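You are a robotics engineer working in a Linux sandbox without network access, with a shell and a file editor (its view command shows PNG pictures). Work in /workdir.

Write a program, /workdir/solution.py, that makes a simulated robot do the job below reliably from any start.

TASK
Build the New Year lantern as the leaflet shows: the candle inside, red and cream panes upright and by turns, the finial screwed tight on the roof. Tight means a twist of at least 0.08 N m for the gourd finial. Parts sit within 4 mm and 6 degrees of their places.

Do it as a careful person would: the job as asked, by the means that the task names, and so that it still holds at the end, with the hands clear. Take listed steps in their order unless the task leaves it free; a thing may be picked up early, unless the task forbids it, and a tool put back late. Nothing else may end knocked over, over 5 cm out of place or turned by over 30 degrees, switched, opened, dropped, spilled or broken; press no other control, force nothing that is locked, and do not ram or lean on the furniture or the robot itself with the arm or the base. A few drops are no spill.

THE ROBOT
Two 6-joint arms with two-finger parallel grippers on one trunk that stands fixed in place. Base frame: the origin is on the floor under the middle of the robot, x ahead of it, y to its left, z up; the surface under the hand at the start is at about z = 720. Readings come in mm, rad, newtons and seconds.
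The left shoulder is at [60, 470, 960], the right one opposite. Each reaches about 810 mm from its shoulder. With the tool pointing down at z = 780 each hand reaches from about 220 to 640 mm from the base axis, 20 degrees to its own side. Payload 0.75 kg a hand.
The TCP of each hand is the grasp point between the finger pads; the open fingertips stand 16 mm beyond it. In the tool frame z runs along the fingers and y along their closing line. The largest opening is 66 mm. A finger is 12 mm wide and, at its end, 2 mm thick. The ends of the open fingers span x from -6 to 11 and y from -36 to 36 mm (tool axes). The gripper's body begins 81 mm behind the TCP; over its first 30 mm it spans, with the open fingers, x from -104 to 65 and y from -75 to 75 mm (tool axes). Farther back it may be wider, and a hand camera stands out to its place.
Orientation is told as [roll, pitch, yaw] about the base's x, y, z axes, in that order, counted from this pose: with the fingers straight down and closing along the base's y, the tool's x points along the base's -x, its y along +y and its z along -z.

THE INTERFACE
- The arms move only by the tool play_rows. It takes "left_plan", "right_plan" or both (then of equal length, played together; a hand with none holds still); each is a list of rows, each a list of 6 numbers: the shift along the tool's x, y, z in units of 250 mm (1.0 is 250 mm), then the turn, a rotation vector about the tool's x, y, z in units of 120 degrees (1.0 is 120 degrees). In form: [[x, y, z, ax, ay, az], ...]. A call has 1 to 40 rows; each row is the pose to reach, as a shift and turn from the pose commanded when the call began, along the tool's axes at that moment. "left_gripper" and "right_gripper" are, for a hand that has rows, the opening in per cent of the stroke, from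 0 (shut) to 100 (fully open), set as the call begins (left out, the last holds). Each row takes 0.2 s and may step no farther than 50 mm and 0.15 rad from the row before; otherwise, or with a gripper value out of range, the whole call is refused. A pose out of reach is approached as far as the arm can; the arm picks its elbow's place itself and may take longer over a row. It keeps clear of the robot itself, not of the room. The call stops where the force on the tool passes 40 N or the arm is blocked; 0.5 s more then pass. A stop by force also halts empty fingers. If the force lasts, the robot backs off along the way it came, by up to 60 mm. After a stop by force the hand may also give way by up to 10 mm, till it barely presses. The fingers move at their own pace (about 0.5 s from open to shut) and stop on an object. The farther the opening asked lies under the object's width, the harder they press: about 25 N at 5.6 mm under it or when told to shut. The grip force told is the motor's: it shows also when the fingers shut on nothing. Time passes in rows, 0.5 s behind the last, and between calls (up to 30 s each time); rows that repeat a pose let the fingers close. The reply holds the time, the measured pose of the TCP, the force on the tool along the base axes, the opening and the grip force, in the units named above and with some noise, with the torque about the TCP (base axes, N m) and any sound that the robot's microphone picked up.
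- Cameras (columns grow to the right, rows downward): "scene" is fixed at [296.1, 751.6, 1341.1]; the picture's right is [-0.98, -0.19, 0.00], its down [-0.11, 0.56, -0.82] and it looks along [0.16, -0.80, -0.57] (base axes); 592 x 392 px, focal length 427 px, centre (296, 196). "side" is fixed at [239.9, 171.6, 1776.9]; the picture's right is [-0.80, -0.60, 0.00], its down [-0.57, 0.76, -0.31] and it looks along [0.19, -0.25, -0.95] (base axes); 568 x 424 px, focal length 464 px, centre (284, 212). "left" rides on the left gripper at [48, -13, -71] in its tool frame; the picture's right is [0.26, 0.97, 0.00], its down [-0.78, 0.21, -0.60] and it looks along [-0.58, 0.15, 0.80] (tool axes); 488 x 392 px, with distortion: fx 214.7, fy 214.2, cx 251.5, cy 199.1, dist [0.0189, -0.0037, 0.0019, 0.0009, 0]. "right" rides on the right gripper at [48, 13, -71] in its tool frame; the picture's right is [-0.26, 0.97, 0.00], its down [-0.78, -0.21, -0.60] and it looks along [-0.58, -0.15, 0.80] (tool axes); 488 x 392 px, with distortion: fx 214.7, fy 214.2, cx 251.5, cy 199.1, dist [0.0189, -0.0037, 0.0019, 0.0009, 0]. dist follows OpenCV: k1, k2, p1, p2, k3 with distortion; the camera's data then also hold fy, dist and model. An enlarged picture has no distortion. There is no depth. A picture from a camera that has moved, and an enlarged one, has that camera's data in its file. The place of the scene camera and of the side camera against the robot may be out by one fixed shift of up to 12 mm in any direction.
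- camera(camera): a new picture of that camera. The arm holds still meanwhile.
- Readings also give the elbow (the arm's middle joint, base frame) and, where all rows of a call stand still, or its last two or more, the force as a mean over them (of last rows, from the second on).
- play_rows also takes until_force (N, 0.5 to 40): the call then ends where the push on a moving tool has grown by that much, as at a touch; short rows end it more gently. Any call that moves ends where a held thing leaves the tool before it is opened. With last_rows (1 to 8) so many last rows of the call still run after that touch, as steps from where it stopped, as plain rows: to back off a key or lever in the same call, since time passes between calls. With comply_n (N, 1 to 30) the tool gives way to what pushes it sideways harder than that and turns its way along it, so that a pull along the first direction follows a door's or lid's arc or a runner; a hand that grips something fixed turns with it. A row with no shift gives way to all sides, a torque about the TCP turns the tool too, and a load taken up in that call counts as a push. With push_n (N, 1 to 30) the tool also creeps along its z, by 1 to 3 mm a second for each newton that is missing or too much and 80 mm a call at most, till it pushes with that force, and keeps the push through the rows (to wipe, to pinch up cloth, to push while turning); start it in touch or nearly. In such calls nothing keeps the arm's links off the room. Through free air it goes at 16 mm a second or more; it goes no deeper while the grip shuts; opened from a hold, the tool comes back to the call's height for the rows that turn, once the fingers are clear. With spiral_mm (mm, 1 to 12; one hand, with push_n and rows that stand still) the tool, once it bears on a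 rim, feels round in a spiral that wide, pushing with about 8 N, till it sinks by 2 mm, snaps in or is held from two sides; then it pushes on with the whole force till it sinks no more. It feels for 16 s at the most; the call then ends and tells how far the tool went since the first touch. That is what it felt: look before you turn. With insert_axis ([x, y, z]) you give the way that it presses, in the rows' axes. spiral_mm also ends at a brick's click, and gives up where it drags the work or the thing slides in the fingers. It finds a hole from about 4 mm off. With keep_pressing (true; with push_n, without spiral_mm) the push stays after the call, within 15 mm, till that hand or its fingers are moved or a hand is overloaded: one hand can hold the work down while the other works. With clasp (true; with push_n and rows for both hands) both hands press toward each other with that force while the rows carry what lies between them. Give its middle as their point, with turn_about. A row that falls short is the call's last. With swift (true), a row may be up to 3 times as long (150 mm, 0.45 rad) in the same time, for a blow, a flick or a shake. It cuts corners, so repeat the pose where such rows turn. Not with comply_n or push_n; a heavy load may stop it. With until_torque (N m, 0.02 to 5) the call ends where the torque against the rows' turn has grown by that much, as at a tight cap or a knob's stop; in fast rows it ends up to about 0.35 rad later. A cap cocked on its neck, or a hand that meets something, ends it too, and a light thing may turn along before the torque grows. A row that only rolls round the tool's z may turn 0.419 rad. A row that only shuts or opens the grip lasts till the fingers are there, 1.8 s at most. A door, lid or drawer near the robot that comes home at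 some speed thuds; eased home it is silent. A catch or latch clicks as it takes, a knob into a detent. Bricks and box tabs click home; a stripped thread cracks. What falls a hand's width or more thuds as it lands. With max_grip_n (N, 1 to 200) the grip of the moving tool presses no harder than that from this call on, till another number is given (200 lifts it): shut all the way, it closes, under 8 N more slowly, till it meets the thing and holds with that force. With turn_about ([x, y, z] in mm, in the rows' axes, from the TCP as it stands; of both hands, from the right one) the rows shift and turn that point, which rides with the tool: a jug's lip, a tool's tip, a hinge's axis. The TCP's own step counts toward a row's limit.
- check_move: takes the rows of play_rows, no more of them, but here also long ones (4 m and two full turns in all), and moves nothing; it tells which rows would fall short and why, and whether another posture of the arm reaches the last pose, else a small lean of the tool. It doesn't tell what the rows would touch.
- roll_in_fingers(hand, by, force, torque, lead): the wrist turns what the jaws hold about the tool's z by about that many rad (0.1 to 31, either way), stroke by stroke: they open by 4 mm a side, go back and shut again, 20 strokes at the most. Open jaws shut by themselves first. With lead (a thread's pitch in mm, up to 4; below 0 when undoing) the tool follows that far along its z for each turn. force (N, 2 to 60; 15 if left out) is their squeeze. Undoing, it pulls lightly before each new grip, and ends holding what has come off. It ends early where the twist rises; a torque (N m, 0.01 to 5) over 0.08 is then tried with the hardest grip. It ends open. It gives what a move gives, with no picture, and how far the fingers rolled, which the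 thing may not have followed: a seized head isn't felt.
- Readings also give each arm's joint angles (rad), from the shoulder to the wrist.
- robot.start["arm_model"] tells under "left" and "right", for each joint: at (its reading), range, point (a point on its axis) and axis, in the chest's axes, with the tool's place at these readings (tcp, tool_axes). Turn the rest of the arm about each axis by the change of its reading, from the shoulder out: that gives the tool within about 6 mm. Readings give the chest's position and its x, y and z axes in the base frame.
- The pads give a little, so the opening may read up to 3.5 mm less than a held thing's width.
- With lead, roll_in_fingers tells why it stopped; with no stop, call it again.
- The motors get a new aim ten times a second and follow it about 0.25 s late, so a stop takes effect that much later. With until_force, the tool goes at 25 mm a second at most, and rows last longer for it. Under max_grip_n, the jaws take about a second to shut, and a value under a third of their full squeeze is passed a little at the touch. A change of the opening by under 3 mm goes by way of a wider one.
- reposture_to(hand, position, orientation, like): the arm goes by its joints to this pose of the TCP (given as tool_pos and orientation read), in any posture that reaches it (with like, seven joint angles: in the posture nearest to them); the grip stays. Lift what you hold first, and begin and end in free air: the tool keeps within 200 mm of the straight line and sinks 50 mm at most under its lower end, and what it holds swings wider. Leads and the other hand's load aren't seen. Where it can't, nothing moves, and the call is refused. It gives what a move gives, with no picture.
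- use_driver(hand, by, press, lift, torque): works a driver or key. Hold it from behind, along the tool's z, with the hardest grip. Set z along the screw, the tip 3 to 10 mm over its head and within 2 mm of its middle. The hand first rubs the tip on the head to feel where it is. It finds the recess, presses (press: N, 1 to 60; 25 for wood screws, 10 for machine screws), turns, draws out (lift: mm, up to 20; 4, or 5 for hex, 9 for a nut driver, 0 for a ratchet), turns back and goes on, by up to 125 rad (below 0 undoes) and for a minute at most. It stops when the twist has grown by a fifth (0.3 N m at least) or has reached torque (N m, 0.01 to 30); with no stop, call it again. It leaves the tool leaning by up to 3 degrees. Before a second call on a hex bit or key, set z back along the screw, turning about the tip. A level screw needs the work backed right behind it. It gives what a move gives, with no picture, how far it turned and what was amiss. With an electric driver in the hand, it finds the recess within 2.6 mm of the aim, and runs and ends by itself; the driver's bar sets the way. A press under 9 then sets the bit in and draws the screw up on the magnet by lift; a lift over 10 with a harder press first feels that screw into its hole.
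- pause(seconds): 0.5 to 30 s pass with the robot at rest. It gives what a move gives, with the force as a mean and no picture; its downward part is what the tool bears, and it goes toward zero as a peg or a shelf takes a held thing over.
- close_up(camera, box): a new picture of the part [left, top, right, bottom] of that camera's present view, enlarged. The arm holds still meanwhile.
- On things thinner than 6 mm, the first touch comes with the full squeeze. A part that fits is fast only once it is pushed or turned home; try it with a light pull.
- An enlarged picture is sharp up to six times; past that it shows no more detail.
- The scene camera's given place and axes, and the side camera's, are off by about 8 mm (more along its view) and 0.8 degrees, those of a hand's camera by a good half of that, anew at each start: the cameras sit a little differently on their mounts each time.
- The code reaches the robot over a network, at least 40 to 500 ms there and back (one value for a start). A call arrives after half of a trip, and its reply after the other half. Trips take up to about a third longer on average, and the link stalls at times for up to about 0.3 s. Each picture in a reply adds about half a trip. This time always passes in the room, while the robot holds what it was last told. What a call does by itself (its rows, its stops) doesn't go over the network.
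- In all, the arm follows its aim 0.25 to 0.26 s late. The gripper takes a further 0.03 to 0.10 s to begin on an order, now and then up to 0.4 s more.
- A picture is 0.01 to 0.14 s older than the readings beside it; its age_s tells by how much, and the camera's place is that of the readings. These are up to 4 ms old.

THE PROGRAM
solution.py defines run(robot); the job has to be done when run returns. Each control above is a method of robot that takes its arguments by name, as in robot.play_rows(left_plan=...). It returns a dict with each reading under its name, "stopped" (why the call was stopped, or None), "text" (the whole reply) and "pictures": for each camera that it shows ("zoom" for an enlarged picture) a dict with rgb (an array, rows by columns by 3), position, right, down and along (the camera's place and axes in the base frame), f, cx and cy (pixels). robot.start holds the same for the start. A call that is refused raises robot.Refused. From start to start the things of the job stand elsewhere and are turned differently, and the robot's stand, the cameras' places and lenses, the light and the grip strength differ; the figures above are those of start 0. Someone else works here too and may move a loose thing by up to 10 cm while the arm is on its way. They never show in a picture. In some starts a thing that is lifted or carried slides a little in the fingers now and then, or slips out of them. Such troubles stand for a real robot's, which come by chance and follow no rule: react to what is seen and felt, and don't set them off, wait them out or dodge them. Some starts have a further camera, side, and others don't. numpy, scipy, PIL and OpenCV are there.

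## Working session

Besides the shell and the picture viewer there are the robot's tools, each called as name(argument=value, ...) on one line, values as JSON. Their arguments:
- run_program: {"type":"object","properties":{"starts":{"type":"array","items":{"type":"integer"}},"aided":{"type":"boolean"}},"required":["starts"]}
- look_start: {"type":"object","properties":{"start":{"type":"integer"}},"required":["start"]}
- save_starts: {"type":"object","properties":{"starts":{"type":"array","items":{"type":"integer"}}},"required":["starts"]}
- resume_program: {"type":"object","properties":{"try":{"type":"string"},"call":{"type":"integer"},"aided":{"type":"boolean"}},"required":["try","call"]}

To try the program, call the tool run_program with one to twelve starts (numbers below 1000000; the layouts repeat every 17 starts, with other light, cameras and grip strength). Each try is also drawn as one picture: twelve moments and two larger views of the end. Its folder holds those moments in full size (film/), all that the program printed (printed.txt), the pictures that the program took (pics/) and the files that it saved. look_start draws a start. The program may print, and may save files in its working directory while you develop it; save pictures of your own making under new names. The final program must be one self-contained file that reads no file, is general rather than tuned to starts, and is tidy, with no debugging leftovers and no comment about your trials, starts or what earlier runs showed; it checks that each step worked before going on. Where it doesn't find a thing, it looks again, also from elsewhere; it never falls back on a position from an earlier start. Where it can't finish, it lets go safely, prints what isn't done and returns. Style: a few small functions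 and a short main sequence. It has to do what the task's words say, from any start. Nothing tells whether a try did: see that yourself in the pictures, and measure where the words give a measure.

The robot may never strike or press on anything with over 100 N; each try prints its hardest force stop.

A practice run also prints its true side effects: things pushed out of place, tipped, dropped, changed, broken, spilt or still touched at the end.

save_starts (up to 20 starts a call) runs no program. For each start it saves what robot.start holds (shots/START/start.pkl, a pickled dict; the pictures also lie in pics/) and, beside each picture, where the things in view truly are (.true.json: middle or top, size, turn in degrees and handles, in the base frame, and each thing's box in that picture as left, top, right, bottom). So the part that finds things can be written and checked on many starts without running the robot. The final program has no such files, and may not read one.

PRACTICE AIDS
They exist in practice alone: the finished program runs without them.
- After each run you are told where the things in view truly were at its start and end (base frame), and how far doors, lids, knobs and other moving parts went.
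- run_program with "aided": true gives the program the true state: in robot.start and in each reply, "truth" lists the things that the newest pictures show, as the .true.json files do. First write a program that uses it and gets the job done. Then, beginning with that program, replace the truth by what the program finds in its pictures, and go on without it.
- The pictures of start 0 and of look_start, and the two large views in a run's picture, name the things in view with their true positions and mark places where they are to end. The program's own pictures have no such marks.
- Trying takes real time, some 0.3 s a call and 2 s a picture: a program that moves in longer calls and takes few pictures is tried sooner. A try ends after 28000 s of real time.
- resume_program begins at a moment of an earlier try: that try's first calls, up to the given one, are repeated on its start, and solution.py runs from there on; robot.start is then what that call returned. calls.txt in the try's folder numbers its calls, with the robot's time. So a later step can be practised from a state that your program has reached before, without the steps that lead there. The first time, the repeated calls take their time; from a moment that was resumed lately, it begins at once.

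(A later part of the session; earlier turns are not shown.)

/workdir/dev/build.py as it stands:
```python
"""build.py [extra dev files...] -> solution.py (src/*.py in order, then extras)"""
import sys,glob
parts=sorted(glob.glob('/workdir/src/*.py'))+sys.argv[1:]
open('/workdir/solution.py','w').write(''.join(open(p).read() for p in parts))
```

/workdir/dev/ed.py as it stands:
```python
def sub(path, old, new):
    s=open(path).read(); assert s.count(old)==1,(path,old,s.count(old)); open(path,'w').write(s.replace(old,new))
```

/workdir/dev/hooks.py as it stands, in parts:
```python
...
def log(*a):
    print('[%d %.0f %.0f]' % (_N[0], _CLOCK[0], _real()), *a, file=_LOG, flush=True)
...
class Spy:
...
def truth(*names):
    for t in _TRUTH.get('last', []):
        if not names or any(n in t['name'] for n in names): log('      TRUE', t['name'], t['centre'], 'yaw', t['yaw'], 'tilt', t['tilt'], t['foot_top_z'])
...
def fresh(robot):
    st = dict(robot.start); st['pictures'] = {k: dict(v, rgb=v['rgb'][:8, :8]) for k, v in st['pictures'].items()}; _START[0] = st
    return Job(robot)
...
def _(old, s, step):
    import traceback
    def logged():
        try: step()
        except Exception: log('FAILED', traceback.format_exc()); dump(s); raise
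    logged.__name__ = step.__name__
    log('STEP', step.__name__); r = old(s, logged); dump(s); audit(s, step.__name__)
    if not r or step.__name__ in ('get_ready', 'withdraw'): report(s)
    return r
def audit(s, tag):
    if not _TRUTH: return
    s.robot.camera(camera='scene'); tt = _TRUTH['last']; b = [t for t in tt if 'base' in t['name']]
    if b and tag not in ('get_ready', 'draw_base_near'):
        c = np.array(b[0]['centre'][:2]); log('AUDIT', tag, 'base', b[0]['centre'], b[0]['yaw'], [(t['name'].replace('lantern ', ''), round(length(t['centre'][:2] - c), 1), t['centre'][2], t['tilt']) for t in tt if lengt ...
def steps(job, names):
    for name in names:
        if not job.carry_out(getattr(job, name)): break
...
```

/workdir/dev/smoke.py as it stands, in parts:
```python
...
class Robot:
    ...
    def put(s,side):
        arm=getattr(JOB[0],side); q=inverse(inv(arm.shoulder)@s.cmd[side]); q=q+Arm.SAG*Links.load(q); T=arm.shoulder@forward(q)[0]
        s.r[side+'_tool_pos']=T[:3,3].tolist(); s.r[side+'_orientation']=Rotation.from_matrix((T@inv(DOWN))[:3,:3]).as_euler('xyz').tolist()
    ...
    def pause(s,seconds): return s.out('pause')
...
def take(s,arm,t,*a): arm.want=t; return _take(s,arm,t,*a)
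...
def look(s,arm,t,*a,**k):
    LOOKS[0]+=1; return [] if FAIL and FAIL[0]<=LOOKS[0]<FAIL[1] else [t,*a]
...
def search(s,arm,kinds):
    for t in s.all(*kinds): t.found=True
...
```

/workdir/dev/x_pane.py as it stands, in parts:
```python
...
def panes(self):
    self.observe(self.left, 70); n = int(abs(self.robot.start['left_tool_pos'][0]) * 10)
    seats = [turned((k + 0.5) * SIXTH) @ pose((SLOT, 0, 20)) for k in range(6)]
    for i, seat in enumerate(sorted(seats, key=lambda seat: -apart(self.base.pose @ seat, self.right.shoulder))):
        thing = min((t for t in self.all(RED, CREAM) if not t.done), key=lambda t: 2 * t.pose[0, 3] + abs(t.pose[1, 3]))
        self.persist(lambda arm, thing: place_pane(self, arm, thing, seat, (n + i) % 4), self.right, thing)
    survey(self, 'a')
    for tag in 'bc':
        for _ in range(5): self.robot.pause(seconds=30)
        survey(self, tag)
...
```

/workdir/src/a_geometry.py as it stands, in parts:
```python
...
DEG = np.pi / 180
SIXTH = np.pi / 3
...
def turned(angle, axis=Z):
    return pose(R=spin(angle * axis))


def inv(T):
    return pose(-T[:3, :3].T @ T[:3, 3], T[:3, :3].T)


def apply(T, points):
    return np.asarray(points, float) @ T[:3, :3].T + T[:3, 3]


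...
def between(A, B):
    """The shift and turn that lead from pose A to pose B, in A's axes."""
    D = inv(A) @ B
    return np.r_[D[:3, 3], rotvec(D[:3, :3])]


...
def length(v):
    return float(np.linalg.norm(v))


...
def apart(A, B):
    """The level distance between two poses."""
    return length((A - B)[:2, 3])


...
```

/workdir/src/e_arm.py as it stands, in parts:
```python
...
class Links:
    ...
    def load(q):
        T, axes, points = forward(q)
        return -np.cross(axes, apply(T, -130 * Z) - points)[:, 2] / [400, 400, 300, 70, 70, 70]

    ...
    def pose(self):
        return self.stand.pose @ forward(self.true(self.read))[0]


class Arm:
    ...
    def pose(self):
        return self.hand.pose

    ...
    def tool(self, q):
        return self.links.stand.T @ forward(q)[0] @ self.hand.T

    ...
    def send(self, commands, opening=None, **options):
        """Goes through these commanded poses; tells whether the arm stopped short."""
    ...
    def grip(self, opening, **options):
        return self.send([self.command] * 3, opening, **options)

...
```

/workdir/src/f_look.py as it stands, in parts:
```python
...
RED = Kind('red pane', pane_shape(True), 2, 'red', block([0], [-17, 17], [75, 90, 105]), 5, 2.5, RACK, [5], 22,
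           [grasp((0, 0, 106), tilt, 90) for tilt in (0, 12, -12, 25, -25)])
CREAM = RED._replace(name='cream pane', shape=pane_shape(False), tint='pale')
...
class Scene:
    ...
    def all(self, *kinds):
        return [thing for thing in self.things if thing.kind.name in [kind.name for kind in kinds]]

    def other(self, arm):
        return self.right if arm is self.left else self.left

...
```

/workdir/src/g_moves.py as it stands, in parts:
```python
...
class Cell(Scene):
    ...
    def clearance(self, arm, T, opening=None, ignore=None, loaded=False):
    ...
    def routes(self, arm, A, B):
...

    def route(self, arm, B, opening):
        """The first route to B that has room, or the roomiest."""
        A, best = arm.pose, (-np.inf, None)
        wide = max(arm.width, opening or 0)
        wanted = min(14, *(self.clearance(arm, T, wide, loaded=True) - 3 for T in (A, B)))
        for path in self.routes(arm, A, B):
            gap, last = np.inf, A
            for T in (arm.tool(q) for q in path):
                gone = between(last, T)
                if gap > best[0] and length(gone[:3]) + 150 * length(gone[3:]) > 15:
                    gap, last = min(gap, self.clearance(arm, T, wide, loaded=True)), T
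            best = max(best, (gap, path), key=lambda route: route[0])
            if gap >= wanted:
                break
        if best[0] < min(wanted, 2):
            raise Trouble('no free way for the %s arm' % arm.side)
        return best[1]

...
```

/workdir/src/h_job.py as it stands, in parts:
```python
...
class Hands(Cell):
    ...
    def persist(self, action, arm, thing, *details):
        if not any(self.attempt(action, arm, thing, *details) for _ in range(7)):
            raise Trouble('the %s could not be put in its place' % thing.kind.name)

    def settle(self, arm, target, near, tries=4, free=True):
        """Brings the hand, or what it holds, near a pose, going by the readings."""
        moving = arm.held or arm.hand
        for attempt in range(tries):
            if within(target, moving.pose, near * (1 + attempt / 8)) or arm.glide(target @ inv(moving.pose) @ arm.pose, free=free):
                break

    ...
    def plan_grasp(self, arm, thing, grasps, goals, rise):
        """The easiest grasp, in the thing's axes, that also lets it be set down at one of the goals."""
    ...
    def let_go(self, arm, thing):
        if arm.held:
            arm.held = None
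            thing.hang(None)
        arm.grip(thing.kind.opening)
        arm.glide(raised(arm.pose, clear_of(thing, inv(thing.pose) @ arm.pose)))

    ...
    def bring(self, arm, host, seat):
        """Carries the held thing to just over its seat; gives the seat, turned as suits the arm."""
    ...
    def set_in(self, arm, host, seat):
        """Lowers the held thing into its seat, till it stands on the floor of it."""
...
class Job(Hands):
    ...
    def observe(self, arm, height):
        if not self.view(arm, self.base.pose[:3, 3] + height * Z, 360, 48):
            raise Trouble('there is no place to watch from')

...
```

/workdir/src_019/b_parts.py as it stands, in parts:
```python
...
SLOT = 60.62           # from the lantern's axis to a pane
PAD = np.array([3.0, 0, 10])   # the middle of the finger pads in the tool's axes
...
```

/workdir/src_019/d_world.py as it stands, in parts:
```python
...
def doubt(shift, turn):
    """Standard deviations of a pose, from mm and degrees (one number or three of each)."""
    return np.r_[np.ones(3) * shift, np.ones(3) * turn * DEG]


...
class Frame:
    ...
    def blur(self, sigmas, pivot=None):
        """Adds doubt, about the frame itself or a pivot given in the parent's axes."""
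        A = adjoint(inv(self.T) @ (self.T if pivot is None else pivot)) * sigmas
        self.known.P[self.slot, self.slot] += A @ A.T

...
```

View /workdir/runs/021_start4/film.png

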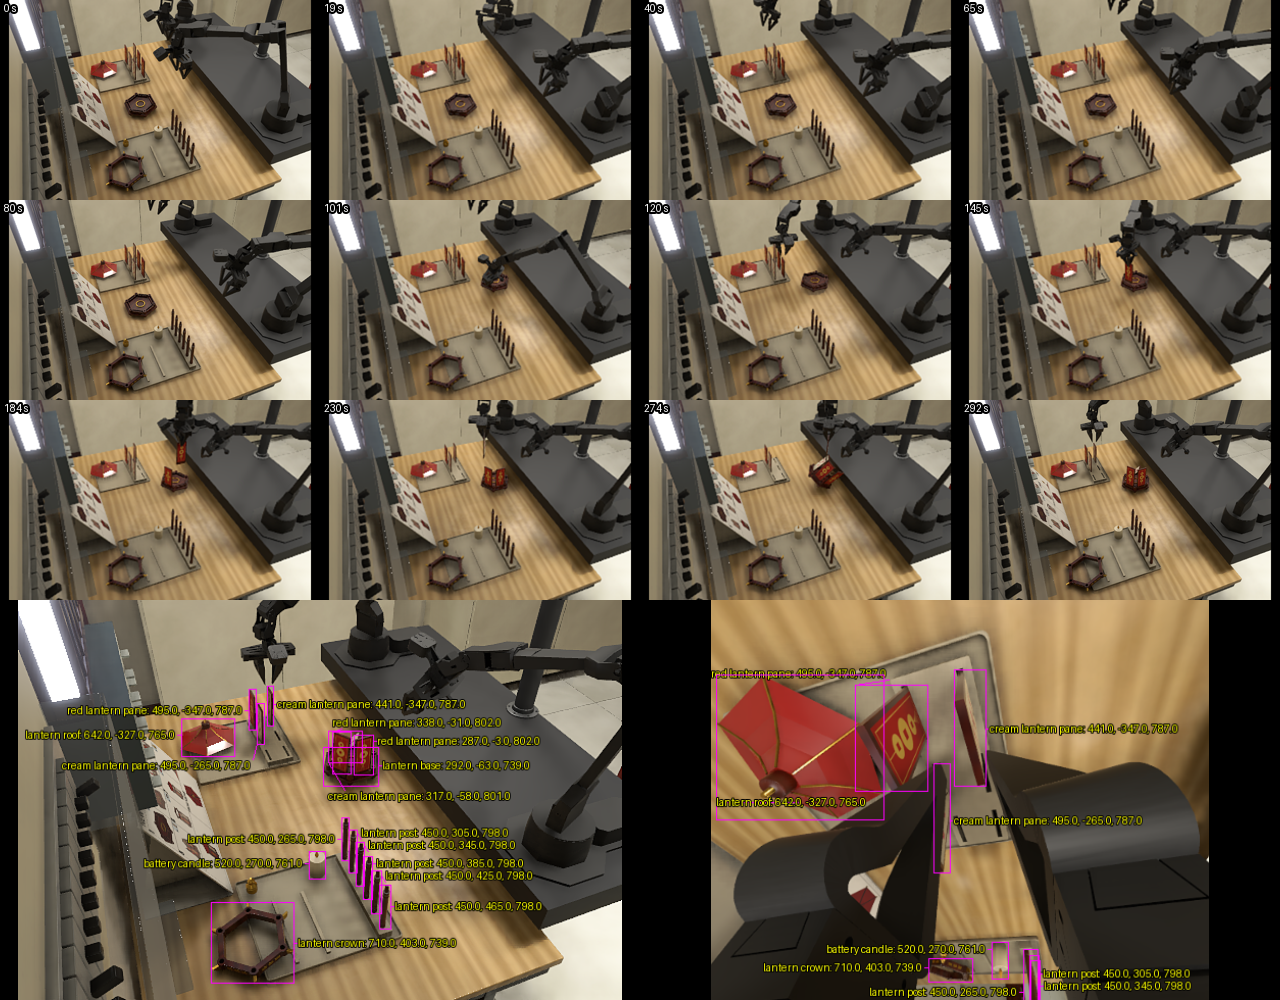

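```bash
cd /workdir && cat > dev/lean.py <<'E'
import pickle,re,sys,glob,numpy as np
for run in sys.argv[1:]:
    T={}
    f=open(f'runs/{run}/truth.pkl','rb')
    while True:
        try: n,c,t=pickle.load(f)
        except EOFError: break
        T[n]=t
    L=open(f'runs/{run}/log.txt').read().split('\n')
    for i,l in enumerate(L):
        m=re.match(r'\[(\d+) .*PANE (\d) (.*)',l)
        if not m: continue
        end=int(m.group(1)); c=np.array(eval(re.search(r'\[[-\d\., ]+\] yaw',L[i+1]).group(0)[:-4]))
        j=max(k for k in range(i) if 'pressed' in L[k]); n0=int(L[j][1:].split()[0])
        rel=[x for x in L[j:i] if 'release at' in x][0].split('release at')[1]
        out=[x for x in L[j:i] if 'MODE' in x]; out=out[0].split('out')[1] if out else ''
        seq=[]
        for n in range(n0-1,end-1):
            p=min((x for x in T.get(n,[]) if 'pane' in x['name']),key=lambda x:np.linalg.norm(np.array(x['centre'])-c),default=None)
            if p: seq.append('%d/%d'%(p['tilt'],p['foot_top_z'][0]-740))
        print(run[-7:],m.group(2),m.group(3)[-38:],'|',' '.join(seq),'|',rel,out,L[j].split('force')[1])
E
python3 dev/lean.py $(ls runs | grep 021_) | sort -k2,2 -s
```

```text
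_start0 0 11 foot 0.7 z 2.3 lean -0.6 middle 0.0 | 0/10 0/0 2/0 2/0 |  [0.1 0.2 0.6] [ 0.1 -0.1  0.1]  -1.0  [-2.9, -1.8, -0.4]
start10 0 13 foot -0.9 z 0.4 lean 4.6 middle 4.1 | 0/11 0/0 4/0 4/0 |  [0.1 0.1 0.1] [ 0.1 -0.1 -0. ]  1.0  [-3.8, -4.8, -1.3]
start13 0 1 foot 0.4 z 0.4 lean -2.2 middle -2.0 | 1/6 1/0 1/0 1/0 2/0 2/0 |  [-0.1  1.7  2.9] [ 0.4  0.  -0. ]  -1.0  [0.1, 0.7, 0.7]
_start4 0 13 foot -0.6 z 0.3 lean 3.7 middle 3.4 | 0/11 0/0 4/0 4/0 |  [ 0.1 -0.9  0.1] [ 0. -0.  0.]  1.0  [-3.5, -4.5, -1.1]
_start5 0 11 foot -0.5 z 0.7 lean 3.7 middle 3.5 | 0/10 0/0 4/0 4/0 |  [-0.4  1.   0.4] [ 0.1  0.1 -0.2]  1.0  [7.5, 10.2, 5.3]
_start6 0 2 foot 0.1 z 0.4 lean -1.9 middle -1.9 | 0/11 0/0 0/0 2/0 2/0 |  [ 0.  -0.8  0.2] [0.1 0.  0.2]  -1.0  [-4.6, -12.4, -2.9]
_start7 0 ne8 foot 0.4 z 0.5 lean 0.1 middle 0.4 | 0/9 0/0 0/0 0/0 |  [-0.1 -0.2  0.6] [-0.  -0.   0.2]  1.0  [-2.7, -4.6, -1.5]
_start7 0 10 foot -1.0 z 0.3 lean 3.8 middle 3.1 | 0/11 0/0 3/0 3/0 |  [-1.   0.3  0.2] [0.  0.2 0.1]  1.0  [-0.9, 0.2, 0.2]
_start0 1 9 foot 1.0 z 0.5 lean -4.6 middle -4.0 | 0/7 0/0 0/0 0/0 1/0 4/0 4/0 |  [-1.3 -0.6  1.2] [ 0.   0.3 -0. ]  -1.0  [-1.2, 0.4, -0.8]
_start0 1  foot -0.0 z 0.5 lean -0.2 middle -0.3 | 0/10 0/0 0/0 0/0 0/0 0/0 0/0 |  [1.1 0.4 1.1] [ 0.1 -0.2  0.1]  -1.0  [1.1, 2.0, 2.9]
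start10 1 1 foot 0.0 z 0.3 lean -0.3 middle -0.3 | 0/11 0/0 0/0 0/0 0/0 0/0 |  [0.3 0.9 0. ] [ 0.1  0.  -0. ]  -1.0  [-2.5, -5.4, -2.6]
start13 1  foot 0.7 z -0.1 lean -1.2 middle -0.6 | 0/7 0/0 0/0 1/0 0/0 0/0 1/0 1/0 |  [-2.   0.1  3.2] [-0.1  0.4 -0.1]  -1.0  [-3.5, -3.4, -1.2]
start13 1 e12 foot 0.5 z 0.4 lean 0.1 middle 0.6 | 0/11 1/0 0/0 0/0 0/0 0/0 0/0 |  [-0.2 -0.5  0.4] [0.1 0.1 0. ]  1.0  [3.6, 5.2, 3.0]
_start5 1 9 foot 1.1 z 0.5 lean -4.6 middle -3.9 | 0/7 0/0 1/0 0/0 0/0 1/0 4/0 4/0 |  [-1.5 -0.2  1.5] [0.1 0.3 0. ]  -1.0  [1.7, 2.7, 2.0]
_start5 1  foot -0.3 z 0.7 lean -0.2 middle -0.5 | 0/11 0/0 0/0 0/0 0/0 0/0 0/0 0/0 |  [1.  2.  1.4] [ 0.3 -0.2  0.1]  -1.0  [1.3, 1.2, 3.5]
_start6 1 e11 foot 0.2 z 0.5 lean 2.0 middle 2.3 | 0/11 0/0 1/0 1/0 2/0 2/0 |  [ 0.  -0.6  0.3] [-0. -0.  0.]  1.0  [5.2, 4.0, 3.4]
_start7 1 3 foot -0.2 z 0.5 lean 0.1 middle -0.1 | 0/11 0/0 0/0 0/0 0/0 0/0 |  [0.4 0.  0.7] [ 0.   0.1 -0.1]  -1.0  [-3.1, -7.0, -1.7]
_start0 2 e8 foot -0.6 z 0.5 lean 3.3 middle 2.9 | 0/10 0/0 1/0 3/0 3/0 |  [0.3 0.2 1. ] [0.2 0.5 0.1]  1.0  [-3.4, -4.3, -2.1]
_start0 2 foot -0.2 z -0.0 lean -0.5 middle -0.7 | 0/11 1/0 1/0 0/0 1/0 1/0 |  [ 0.4  0.2 -0. ] [ 0.2 -0.7 -0.2]  -1.0  [1.8, 3.0, 0.7]
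start10 2 10 foot -0.1 z 0.2 lean 1.8 middle 1.8 | 0/12 0/1 1/0 1/0 1/2 2/0 2/0 |  [-1.3 -0.9  2.2] [ 0.  -0.4  0.1]  -1.0  [-6.6, -11.3, -2.8]
start10 2 12 foot -0.9 z 0.3 lean 4.7 middle 4.2 | 0/11 0/0 1/0 4/0 4/0 |  [0.  0.8 0.1] [-0.1  0.7 -0.1]  1.0  [-1.5, -2.5, -0.7]
start13 2 ne8 foot 0.6 z 0.3 lean 1.7 middle 2.4 | 0/11 0/0 1/0 2/0 2/0 |  [-1.4  0.8  0.7] [ 0.1 -0.3 -0.1]  -1.0  [-3.4, -8.1, -3.4]
start13 2 0 foot 0.3 z 0.4 lean -0.3 middle -0.0 | 0/12 0/0 1/0 0/0 0/0 |  [0.3 0.1 0.9] [ 0.1 -0.9  0.1]  -1.0  [2.0, 3.2, 2.2]
start16 2 9 foot 0.9 z 0.4 lean -1.8 middle -1.0 | 0/10 0/0 1/0 1/0 1/0 |  [-1.1  0.7  0.9] [-0.  -0.5  0. ]  -1.0  [3.7, 6.1, 2.7]
_start4 2 e9 foot -0.1 z 0.1 lean 1.9 middle 2.0 | 0/10 0/0 1/0 2/0 2/0 |  [-0.6 -1.2  0.5] [-0.  -0.4 -0.2]  -1.0  [-0.2, -0.8, -1.2]
_start5 2 e8 foot -0.6 z 0.7 lean 2.7 middle 2.3 | 0/10 0/0 0/0 1/0 2/0 2/0 |  [0.1 1.3 1.3] [0.2 0.3 0. ]  1.0  [3.1, 2.9, 0.7]
_start5 2 10 foot -0.7 z 0.4 lean 1.6 middle 1.0 | 1/11 0/0 0/0 1/0 1/0 |  [-1.4  0.8  0.5] [ 0.1  0.7 -0.1]  1.0  [-1.2, -2.2, -2.5]
_start6 2 ne9 foot 0.3 z 0.5 lean 1.3 middle 1.7 | 0/11 0/0 1/0 1/0 1/0 |  [-0.7  0.7  0.4] [ 0.3 -0.4  0.2]  -1.0  [0.0, -0.5, -0.8]
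_start6 2 3 foot 0.0 z 0.6 lean -0.2 middle -0.1 | 0/10 0/0 0/0 0/0 0/0 |  [0.9 0.1 0.6] [ 0.1 -0.4 -0. ]  -1.0  [-0.1, -0.3, -0.6]
_start7 2  foot -0.1 z 0.4 lean -0.4 middle -0.6 | 0/11 0/0 1/0 1/0 1/0 |  [0.6 0.2 0.6] [0.2 0.6 0.2]  1.0  [2.6, 3.4, 1.3]
_start0 3 3 foot 0.5 z 0.5 lean -2.9 middle -2.7 | 0/11 0/0 0/0 0/0 1/0 0/0 3/0 3/0 |  [0.2 1.1 0.1] [ 0.1 -0.1  0.1]  -1.0  [-1.0, 0.0, -0.5]
start10 3 8 foot 0.8 z 0.3 lean -2.1 middle -1.5 | 0/11 0/0 0/0 0/0 0/0 0/0 2/0 2/0 |  [-0.1 -0.6  0.3] [-0.1 -0.  -0.1]  -1.0  [0.1, 2.0, -1.3]
start10 3 e9 foot -0.2 z 0.5 lean 1.9 middle 1.9 | 0/11 0/0 0/0 0/0 0/0 0/0 2/0 2/0 |  [-0.8 -0.   0.5] [ 0.  -0.   0.1]  -1.0  [-1.4, -3.4, -1.1]
start13 3 13 foot -0.1 z 0.5 lean 0.3 middle 0.2 | 0/11 0/0 0/0 0/0 0/0 0/0 0/0 0/0 0/0 |  [0.5 1.  0.8] [ 0.1 -0.1 -0.1]  1.0  [-2.9, -1.6, 0.2]
start16 3  foot -0.3 z 0.2 lean -0.5 middle -0.8 | 0/11 0/0 0/0 0/0 0/0 0/0 1/0 1/0 |  [ 0.5 -0.1  0.4] [ 0.1 -0.2  0.1]  1.0  [8.4, 11.8, 4.3]
_start4 3 ne8 foot 0.1 z 0.0 lean 0.6 middle 0.7 | 0/12 0/0 0/0 0/0 1/0 0/0 1/0 1/0 |  [ 0.1 -0.9  0.4] [-0.  -0.1  0.1]  -1.0  [2.1, 4.8, 0.8]
_start5 3 e12 foot 0.3 z 0.4 lean 0.7 middle 1.1 | 0/11 0/0 0/0 0/0 0/0 0/0 0/0 0/0 1/0 1/0 |  [-1.1  2.   0.4] [0.3 0.2 0. ]  -1.0  [1.7, 1.3, 0.0]
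_start6 3 ne8 foot 0.1 z 0.5 lean 0.7 middle 0.8 | 0/11 0/0 0/0 0/0 0/0 1/0 1/0 1/0 |  [ 0.4 -0.6  0.7] [ 0.  -0.  -0.1]  1.0  [1.5, 1.6, 0.7]
_start6 3 10 foot -1.0 z 0.4 lean 4.2 middle 3.6 | 0/11 0/0 0/0 0/0 1/0 1/0 4/0 4/0 |  [-1.1 -0.8  0.1] [-0.1  0.1 -0. ]  1.0  [5.9, 9.8, 1.9]
_start7 3 e9 foot 0.2 z 0.4 lean -0.0 middle 0.2 | 0/10 1/0 0/0 0/0 0/0 0/0 1/0 0/0 0/0 0/0 |  [-1.6  0.2  1.5] [ 0.1  0.3 -0.1]  -1.0  [-2.0, -1.2, 0.7]
_start7 3  foot -0.3 z 0.5 lean -0.1 middle -0.4 | 0/8 0/0 0/0 0/0 0/0 0/0 0/0 0/0 0/0 0/0 |  [1.  0.5 1.7] [ 0.3 -0.1 -0.1]  -1.0  [0.0, -0.3, 3.8]
```

```bash
cd /workdir && python3 - <<'E'
exec(open('dev/ed.py').read())
sub('src/f_look.py','''    def route(self, arm, B, opening):
        """The first route to B that has room, or the roomiest."""
        A, best = arm.pose, (-np.inf, None)
        wide = max(arm.width, opening or 0)
        wanted = min(14, *(self.clearance(arm, T, wide, loaded=True) - 3 for T in (A, B)))
        for path in self.routes(arm, A, B):
            gap, last = np.inf, A
            for T in (arm.tool(q) for q in path):
                gone = between(last, T)
                if gap > best[0] and length(gone[:3]) + 150 * length(gone[3:]) > 15:
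                    gap, last = min(gap, self.clearance(arm, T, wide, loaded=True)), T
            best = max(best, (gap, path), key=lambda route: route[0])
            if gap >= wanted:
                break
''','''    def room_on(self, arm, path, opening, least):
        """The least clearance on a path, checked the more often the tighter it is; it gives up under least."""
        room, last, stride = np.inf, arm.pose, 6
        for T in (arm.tool(q) for a, b in zip(path, path[1:]) for q in np.linspace(a, b, 7)[1:]):
            gone = between(last, T)
            if room > least and length(gone[:3]) + 150 * length(gone[3:]) > stride:
                gap = self.clearance(arm, T, opening, loaded=True)
                room, last, stride = min(room, gap), T, max(gap - 14, 5)
        return room

    def route(self, arm, B, opening):
        """The first route to B that has room, or the roomiest."""
        A, best = arm.pose, (-np.inf, None)
        wide = max(arm.width, opening or 0)
        wanted = min(17, *(self.clearance(arm, T, wide, loaded=True) - 3 for T in (A, B)))
        for path in self.routes(arm, A, B):
            best = max(best, (self.room_on(arm, path, wide, best[0]), path), key=lambda route: route[0])
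            if best[0] >= wanted:
                break
''')
E
cat > dev/x_lean.py <<'E'

def state(self, arm, thing):
    e = between(thing.seat, thing.T); pad = apply(inv(self.base.pose @ thing.seat) @ arm.pose, PAD)
    return 'foot %.1f lean %.1f hand %.1f' % (e[0], e[4] / DEG, pad[0] - e[0])
def peek(self, arm, thing, tag, both=False):
    thing.blur(doubt([0.3, 0.2, 0.1], [0.1, 1.5, 0.3]))
    self.look(arm, thing, self.base)
    if both: self.look(self.other(arm), thing, self.base, wide=True)
    p = min((t for t in _TRUTH['last'] if 'pane' in t['name']), key=lambda t: length(apply(thing.pose, 62 * Z) - t['centre']))
    return '%s: %s w %.1f true %d' % (tag, state(self, arm, thing), arm.width, p['tilt'])
def place_pane(self, arm, thing, seat, rng):
    host = self.base
    if not self.take(arm, thing, self.plan_grasp(arm, thing, thing.kind.grasps, [host.pose @ seat], 60)):
        return False
    place = self.bring(arm, host, seat)
    self.set_in(arm, host, place)
    G = inv(thing.T)
    arm.held, thing.seat = None, place
    thing.put(host, place, doubt([0.7, 0.7, 1.0], [0.5, 1.5, 0.7]))
    for k in range(9):
        arm.grip(7); 
        if k:
            foot = between(place, thing.T)[0]
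            self.settle(arm, host.pose @ place @ pose((foot + rng.uniform(-3.5, 3.5), 0, 0)) @ G, doubt([1.5, 0.6, 1.5], 1.0), 2)
        arm.send([arm.command] * 5)
        a = peek(self, arm, thing, 'cage', k == 0)
        arm.grip(22)
        b = peek(self, arm, thing, 'open')
        self.robot.pause(seconds=5)
        c = peek(self, arm, thing, 'later')
        log('LEAN', k, a, '|', b, '|', c)
    self.let_go(arm, thing); thing.done = True
    return True
def panes(self):
    self.observe(self.left, 70); n = int(abs(self.robot.start['left_tool_pos'][0]) * 10); rng = np.random.default_rng(n)
    seats = [turned((k + 0.5) * SIXTH) @ pose((SLOT, 0, 20)) for k in range(6)]
    for i, seat in enumerate(sorted(seats, key=lambda seat: -apart(self.base.pose @ seat, self.right.shoulder))[n % 2::3]):
        thing = min((t for t in self.all(RED, CREAM) if not t.done), key=lambda t: 2 * t.pose[0, 3] + abs(t.pose[1, 3]))
        self.persist(lambda arm, thing: place_pane(self, arm, thing, seat, rng), self.right, thing)
Job.panes = panes
def run(robot):
    steps(fresh(Spy(robot)), ['get_ready', 'draw_base_near', 'panes'])
E
python3 dev/build.py dev/hooks.py dev/x_lean.py && cat dev/smoke.py | head -80
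```

```text
"""smoke.py N: runs /workdir/solution.py against a kinematic fake robot with perfect vision"""
import os,sys,glob,json,pickle
os.makedirs('/workdir/tmp/t',exist_ok=True); os.chdir('/workdir/tmp/t')
exec(compile(open('/workdir/solution.py').read(),'solution.py','exec'))
n=int(sys.argv[1]); TT={}
for f in glob.glob(f'/workdir/shots/{n}/pics/*.true.json'):
    for t in json.load(open(f))['things']: TT[tuple(t['centre'])]=t
TT=list(TT.values()); JOB=[None]; CALLS={}
class Robot:
    Refused=KeyError
    start=pickle.load(open(f'/workdir/shots/{n}/start.pkl','rb'))
    def __init__(s):
        s.r={k:v for k,v in s.start.items() if k!='pictures'}; s.r.update(text='',stopped=None,truth=TT); s.cmd={}
    def out(s,name): CALLS[name]=CALLS.get(name,0)+1; return dict(s.r)
    def put(s,side):
        arm=getattr(JOB[0],side); q=inverse(inv(arm.shoulder)@s.cmd[side]); q=q+Arm.SAG*Links.load(q); T=arm.shoulder@forward(q)[0]
        s.r[side+'_tool_pos']=T[:3,3].tolist(); s.r[side+'_orientation']=Rotation.from_matrix((T@inv(DOWN))[:3,:3]).as_euler('xyz').tolist()
    def reposture_to(s,hand,position,orientation,like):
        s.cmd[hand]=pose(position,Rotation.from_euler('xyz',orientation).as_matrix())@DOWN; s.put(hand); return s.out('repo')
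    def play_rows(s,**k):
        side='left' if 'left_plan' in k else 'right'; json.dumps(k); rows=np.array(k[side+'_plan'])*np.repeat([250,120*DEG],3); assert 0<len(rows)<=40
        s.cmd[side]=s.cmd[side]@nudge(rows[-1]); s.put(side); g=k.get(side+'_gripper'); J=JOB[0]; arm=getattr(J,side)
        if g is not None: s.r[side+'_grip_width']=g*.66 if g else min(J.things,key=lambda t:length(apply(t.pose,t.shape.ball[0])-arm.pose[:3,3])-t.shape.ball[1]*(t is J.base and not J.candle.done)*.5 if not hasattr(arm,'want') else t is not arm.want).kind.widths[0]-1
        if len(rows)==1 and abs(rows[0][5]-0.04)<1e-6 and s.r[side+'_grip_width']<30 and J.finial.T[2,3]<70.2: s.r['right_wrist_torque']=[0,0,.3]
        else: s.r['right_wrist_torque']=[0,0,0.]
        if J.finial.parent is J.roof and rows[-1][5]>2 and s.r[side+'_grip_width']<30:
            J.finial.T[2,3]=max(J.finial.T[2,3]-.85,69.8)
            if J.finial.T[2,3]<69.9: s.cmd[side]=s.cmd[side]@turned(-2); s.put(side); return dict(s.out('rows'),stopped='torque')
        return s.out('rows')
    def pause(s,seconds): return s.out('pause')
    def camera(s,camera): return s.out('cam')
_init=Job.__init__
def init(s,robot):
    _init(s,robot); JOB[0]=s; tt=list(TT); y0=np.mean([x['centre'][1] for x in TT if 'post' in x['name']])-315
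    for t in s.things:
        if t.kind is FINIAL: t.expect(pose((680,y0+220,722)),1,1); continue
        m=next(x for x in tt if all(w in x['name'] for w in t.kind.name.split())); tt.remove(m)
        t.expect(pose((*m['centre'][:2],m['centre'][2]-m['size'][2]/2))@turned((m['yaw']+90*('pane' in m['name']))*DEG),1,1)
Job.__init__=init
_take=Hands.take
def take(s,arm,t,*a): arm.want=t; return _take(s,arm,t,*a)
Hands.take=take
Arm.PLAY=Arm.PLAY*0.01
FAIL=[int(a) for a in sys.argv[2:]]; LOOKS=[0]
def look(s,arm,t,*a,**k):
    LOOKS[0]+=1; return [] if FAIL and FAIL[0]<=LOOKS[0]<FAIL[1] else [t,*a]
Scene.look=look; Scene.look_at_fingers=lambda s,a:True
def search(s,arm,kinds):
    for t in s.all(*kinds): t.found=True
Scene.search=search
run(Robot()); print(CALLS,LOOKS)Traceback (most recent call last):
  File "<stdin>", line 2, in <module>
  File "<string>", line 2, in sub
AssertionError: ('src/f_look.py', '    def route(self, arm, B, opening):\n        """The first route to B that has room, or the roomiest."""\n        A, best = arm.pose, (-np.inf, None)\n        wide = max(arm.width, opening or 0)\n        wanted = min(14, *(self.clearance(arm, T, wide, loaded=True) - 3 for T in (A, B)))\n        for path in self.routes(arm, A, B):\n            gap, last = np.inf, A\n            for T in (arm.tool(q) for q in path):\n                gone = between(last, T)\n                if gap > best[0] and length(gone[:3]) + 150 * length(gone[3:]) > 15:\n                    gap, last = min(gap, self.clearance(arm, T, wide, loaded=True)), T\n            best = max(best, (gap, path), key=lambda route: route[0])\n            if gap >= wanted:\n                break\n', 0)
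```

```bash
cd /workdir && python3 - <<'E'
exec(open('dev/ed.py').read())
sub('src/g_moves.py','''    def route(self, arm, B, opening):
        """The first route to B that has room, or the roomiest."""
        A, best = arm.pose, (-np.inf, None)
        wide = max(arm.width, opening or 0)
        wanted = min(14, *(self.clearance(arm, T, wide, loaded=True) - 3 for T in (A, B)))
        for path in self.routes(arm, A, B):
            gap, last = np.inf, A
            for T in (arm.tool(q) for q in path):
                gone = between(last, T)
                if gap > best[0] and length(gone[:3]) + 150 * length(gone[3:]) > 15:
                    gap, last = min(gap, self.clearance(arm, T, wide, loaded=True)), T
            best = max(best, (gap, path), key=lambda route: route[0])
            if gap >= wanted:
                break
''','''    def room_on(self, arm, path, opening, least):
        """The least clearance on a path, checked the more often the tighter it is; it gives up under least."""
        room, last, stride = np.inf, arm.pose, 6
        for T in (arm.tool(q) for a, b in zip(path, path[1:]) for q in np.linspace(a, b, 7)[1:]):
            gone = between(last, T)
            if room > least and length(gone[:3]) + 150 * length(gone[3:]) > stride:
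                gap = self.clearance(arm, T, opening, loaded=True)
                room, last, stride = min(room, gap), T, max(gap - 14, 5)
        return room

    def route(self, arm, B, opening):
        """The first route to B that has room, or the roomiest."""
        A, best = arm.pose, (-np.inf, None)
        wide = max(arm.width, opening or 0)
        wanted = min(17, *(self.clearance(arm, T, wide, loaded=True) - 3 for T in (A, B)))
        for path in self.routes(arm, A, B):
            best = max(best, (self.room_on(arm, path, wide, best[0]), path), key=lambda route: route[0])
            if best[0] >= wanted:
                break
''')
E
python3 dev/build.py dev/hooks.py dev/x_lean.py && time python3 dev/smoke.py 4 && grep "LEAN\|FAILED" tmp/t/log.txt | head -3; grep -o "cpu [0-9.]*" tmp/t/log.txt | sort | uniq -c
```

```text
{'repo': 2, 'rows': 114, 'cam': 3, 'pause': 18} [84]
[41 0 2] LEAN 0 cage: foot 0.0 lean 0.0 hand -0.0 w 7.0 true 3 | open: foot 0.0 lean 0.0 hand -0.0 w 22.0 true 3 | later: foot 0.0 lean 0.0 hand -0.0 w 22.0 true 3
[45 0 2] LEAN 1 cage: foot 0.0 lean 0.0 hand -0.0 w 7.0 true 3 | open: foot 0.0 lean 0.0 hand -0.0 w 22.0 true 3 | later: foot 0.0 lean 0.0 hand -0.0 w 22.0 true 3
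[50 0 2] LEAN 2 cage: foot 0.0 lean 0.0 hand 2.7 w 7.0 true 3 | open: foot 0.0 lean 0.0 hand 2.7 w 22.0 true 3 | later: foot 0.0 lean 0.0 hand 2.7 w 22.0 true 3
     11 cpu 0.0
     10 cpu 0.1
real	0m2.996s
user	0m3.028s
sys	0m0.095s
```

run_program(starts=[4,7,16,5], aided=true)

```text
start 4: the program ran to its end; ended at 455 s after 264 calls; force stops 0; side effects: none; picture: runs/022_start4/film.png
truly, at the start (base frame, mm): lantern base middle [535.0, 50.0, 739.0], turned -90.0 degrees; lantern post middle [450.0, 465.0, 798.0], turned -90.0 degrees; lantern post middle [450.0, 425.0, 798.0], turned -90.0 degrees; lantern post middle [450.0, 385.0, 798.0], turned -90.0 degrees; lantern post middle [450.0, 345.0, 798.0], turned -90.0 degrees; lantern post middle [450.0, 305.0, 798.0], turned -90.0 degrees; lantern post middle [450.0, 265.0, 798.0], turned -90.0 degrees; lantern crown middle [710.0, 403.0, 739.0], turned -161.0 degrees; battery candle middle [520.0, 270.0, 761.0], turned -90.0 degrees; red lantern pane middle [442.0, -183.0, 787.0], turned -90.0 degrees; cream lantern pane middle [442.0, -347.0, 787.0], turned -90.0 degrees; red lantern pane middle [442.0, -265.0, 787.0], turned -90.0 degrees; cream lantern pane middle [495.0, -183.0, 787.0], turned -90.0 degrees; red lantern pane middle [495.0, -347.0, 787.0], turned -90.0 degrees; cream lantern pane middle [495.0, -265.0, 787.0], turned -90.0 degrees; lantern roof middle [642.0, -327.0, 765.0], turned 16.0 degrees
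truly, at the end (base frame, mm): lantern base middle [294.0, -68.0, 739.0], turned -120.0 degrees; lantern post middle [450.0, 465.0, 798.0], turned -90.0 degrees; lantern post middle [450.0, 425.0, 798.0], turned -90.0 degrees; lantern post middle [450.0, 385.0, 798.0], turned -90.0 degrees; lantern post middle [450.0, 345.0, 798.0], turned -90.0 degrees; lantern post middle [450.0, 305.0, 798.0], turned -90.0 degrees; lantern post middle [450.0, 265.0, 798.0], turned -90.0 degrees; lantern crown middle [710.0, 403.0, 739.0], turned -161.0 degrees; battery candle middle [520.0, 270.0, 761.0], turned -90.0 degrees; red lantern pane middle [346.0, -38.0, 802.0], turned 120.0 degrees; cream lantern pane middle [442.0, -347.0, 787.0], turned -90.0 degrees; red lantern pane middle [242.0, -40.0, 802.0], turned -120.0 degrees; cream lantern pane middle [495.0, -183.0, 787.0], turned -90.0 degrees; red lantern pane middle [495.0, -347.0, 787.0], turned -90.0 degrees; cream lantern pane middle [495.0, -265.0, 787.0], turned -90.0 degrees; lantern roof middle [642.0, -327.0, 765.0], turned 16.0 degrees

start 7: the program ran to its end; ended at 451 s after 249 calls; force stops 0; side effects: none; picture: runs/022_start7/film.png
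truly, at the start (base frame, mm): lantern base middle [339.0, 9.0, 739.0], turned -38.0 degrees; lantern post middle [450.0, 415.0, 798.0], turned -90.0 degrees; lantern post middle [450.0, 375.0, 798.0], turned -90.0 degrees; lantern post middle [450.0, 335.0, 798.0], turned -90.0 degrees; lantern post middle [450.0, 295.0, 798.0], turned -90.0 degrees; lantern post middle [450.0, 255.0, 798.0], turned -90.0 degrees; lantern post middle [450.0, 215.0, 798.0], turned -90.0 degrees; lantern crown middle [664.0, 374.0, 741.0], turned 82.0 degrees; battery candle middle [520.0, 220.0, 761.0], turned -90.0 degrees; red lantern pane middle [442.0, -233.0, 787.0], turned -90.0 degrees; cream lantern pane middle [442.0, -397.0, 787.0], turned -90.0 degrees; red lantern pane middle [442.0, -315.0, 787.0], turned -90.0 degrees; cream lantern pane middle [495.0, -233.0, 787.0], turned -90.0 degrees; red lantern pane middle [495.0, -397.0, 787.0], turned -90.0 degrees; cream lantern pane middle [495.0, -315.0, 787.0], turned -90.0 degrees; lantern roof middle [638.0, -346.0, 765.0], turned 154.0 degrees
truly, at the end (base frame, mm): lantern base middle [284.0, -76.0, 739.0], turned -30.0 degrees; lantern post middle [450.0, 415.0, 798.0], turned -90.0 degrees; lantern post middle [450.0, 375.0, 798.0], turned -90.0 degrees; lantern post middle [450.0, 335.0, 798.0], turned -90.0 degrees; lantern post middle [450.0, 295.0, 798.0], turned -90.0 degrees; lantern post middle [450.0, 255.0, 798.0], turned -90.0 degrees; lantern post middle [450.0, 215.0, 798.0], turned -90.0 degrees; lantern crown middle [664.0, 374.0, 741.0], turned 82.0 degrees; battery candle middle [520.0, 220.0, 761.0], turned -90.0 degrees; red lantern pane middle [340.0, -77.0, 802.0], turned -90.0 degrees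; cream lantern pane middle [442.0, -397.0, 787.0], turned -90.0 degrees; red lantern pane middle [226.0, -76.0, 802.0], turned -90.0 degrees; cream lantern pane middle [495.0, -233.0, 787.0], turned -90.0 degrees; red lantern pane middle [495.0, -397.0, 787.0], turned -90.0 degrees; cream lantern pane middle [495.0, -315.0, 787.0], turned -90.0 degrees; lantern roof middle [638.0, -346.0, 765.0], turned 154.0 degrees

start 16: the program ran to its end; ended at 443 s after 260 calls; force stops 0; side effects: none; picture: runs/022_start16/film.png
truly, at the start (base frame, mm): lantern base middle [343.0, -11.0, 739.0], turned 163.0 degrees; lantern post middle [450.0, 465.0, 798.0], turned -90.0 degrees; lantern post middle [450.0, 425.0, 798.0], turned -90.0 degrees; lantern post middle [450.0, 385.0, 798.0], turned -90.0 degrees; lantern post middle [450.0, 345.0, 798.0], turned -90.0 degrees; lantern post middle [450.0, 305.0, 798.0], turned -90.0 degrees; lantern post middle [450.0, 265.0, 798.0], turned -90.0 degrees; lantern crown middle [605.0, 395.0, 742.0], turned -90.0 degrees; battery candle middle [520.0, 270.0, 761.0], turned -90.0 degrees; red lantern pane middle [442.0, -183.0, 787.0], turned -90.0 degrees; cream lantern pane middle [442.0, -347.0, 787.0], turned -90.0 degrees; red lantern pane middle [442.0, -265.0, 787.0], turned -90.0 degrees; cream lantern pane middle [495.0, -183.0, 787.0], turned -90.0 degrees; red lantern pane middle [495.0, -347.0, 787.0], turned -90.0 degrees; cream lantern pane middle [495.0, -265.0, 787.0], turned -90.0 degrees; lantern roof middle [627.0, -307.0, 765.0], turned -166.0 degrees
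truly, at the end (base frame, mm): lantern base middle [291.0, -69.0, 739.0], turned 165.0 degrees; lantern post middle [450.0, 465.0, 798.0], turned -90.0 degrees; lantern post middle [450.0, 425.0, 798.0], turned -90.0 degrees; lantern post middle [450.0, 385.0, 798.0], turned -90.0 degrees; lantern post middle [450.0, 345.0, 798.0], turned -90.0 degrees; lantern post middle [450.0, 305.0, 798.0], turned -90.0 degrees; lantern post middle [450.0, 265.0, 798.0], turned -90.0 degrees; lantern crown middle [605.0, 395.0, 742.0], turned -90.0 degrees; battery candle middle [520.0, 270.0, 761.0], turned -90.0 degrees; red lantern pane middle [307.0, -13.0, 802.0], turned 165.0 degrees; cream lantern pane middle [442.0, -347.0, 787.0], turned -90.0 degrees; red lantern pane middle [337.0, -113.0, 802.0], turned -135.0 degrees; cream lantern pane middle [495.0, -183.0, 787.0], turned -90.0 degrees; red lantern pane middle [495.0, -347.0, 787.0], turned -90.0 degrees; cream lantern pane middle [495.0, -265.0, 787.0], turned -90.0 degrees; lantern roof middle [627.0, -307.0, 765.0], turned -166.0 degrees

start 5: the program ran to its end; ended at 485 s after 249 calls; force stops 0; side effects: none; picture: runs/022_start5/film.png
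truly, at the start (base frame, mm): lantern base middle [334.0, 12.0, 739.0], turned 84.0 degrees; lantern post middle [450.0, 415.0, 798.0], turned -90.0 degrees; lantern post middle [450.0, 375.0, 798.0], turned -90.0 degrees; lantern post middle [450.0, 335.0, 798.0], turned -90.0 degrees; lantern post middle [450.0, 295.0, 798.0], turned -90.0 degrees; lantern post middle [450.0, 255.0, 798.0], turned -90.0 degrees; lantern post middle [450.0, 215.0, 798.0], turned -90.0 degrees; lantern crown middle [605.0, 345.0, 742.0], turned -90.0 degrees; battery candle middle [520.0, 220.0, 761.0], turned -90.0 degrees; red lantern pane middle [442.0, -233.0, 787.0], turned -90.0 degrees; cream lantern pane middle [442.0, -397.0, 787.0], turned -90.0 degrees; red lantern pane middle [442.0, -315.0, 787.0], turned -90.0 degrees; cream lantern pane middle [495.0, -233.0, 787.0], turned -90.0 degrees; red lantern pane middle [495.0, -397.0, 787.0], turned -90.0 degrees; cream lantern pane middle [495.0, -315.0, 787.0], turned -90.0 degrees; lantern roof middle [623.0, -354.0, 765.0], turned -85.0 degrees
truly, at the end (base frame, mm): lantern base middle [293.0, -75.0, 739.0], turned 89.0 degrees; lantern post middle [450.0, 415.0, 798.0], turned -90.0 degrees; lantern post middle [450.0, 375.0, 798.0], turned -90.0 degrees; lantern post middle [450.0, 335.0, 798.0], turned -90.0 degrees; lantern post middle [450.0, 295.0, 798.0], turned -90.0 degrees; lantern post middle [450.0, 255.0, 798.0], turned -90.0 degrees; lantern post middle [450.0, 215.0, 798.0], turned -90.0 degrees; lantern crown middle [605.0, 345.0, 742.0], turned -90.0 degrees; battery candle middle [520.0, 220.0, 761.0], turned -90.0 degrees; red lantern pane middle [262.0, -20.0, 802.0], turned -151.0 degrees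; cream lantern pane middle [442.0, -397.0, 787.0], turned -90.0 degrees; red lantern pane middle [322.0, -126.0, 802.0], turned -151.0 degrees; cream lantern pane middle [495.0, -233.0, 787.0], turned -90.0 degrees; red lantern pane middle [495.0, -397.0, 787.0], turned -90.0 degrees; cream lantern pane middle [495.0, -315.0, 787.0], turned -90.0 degrees; lantern roof middle [623.0, -354.0, 765.0], turned -85.0 degrees
```

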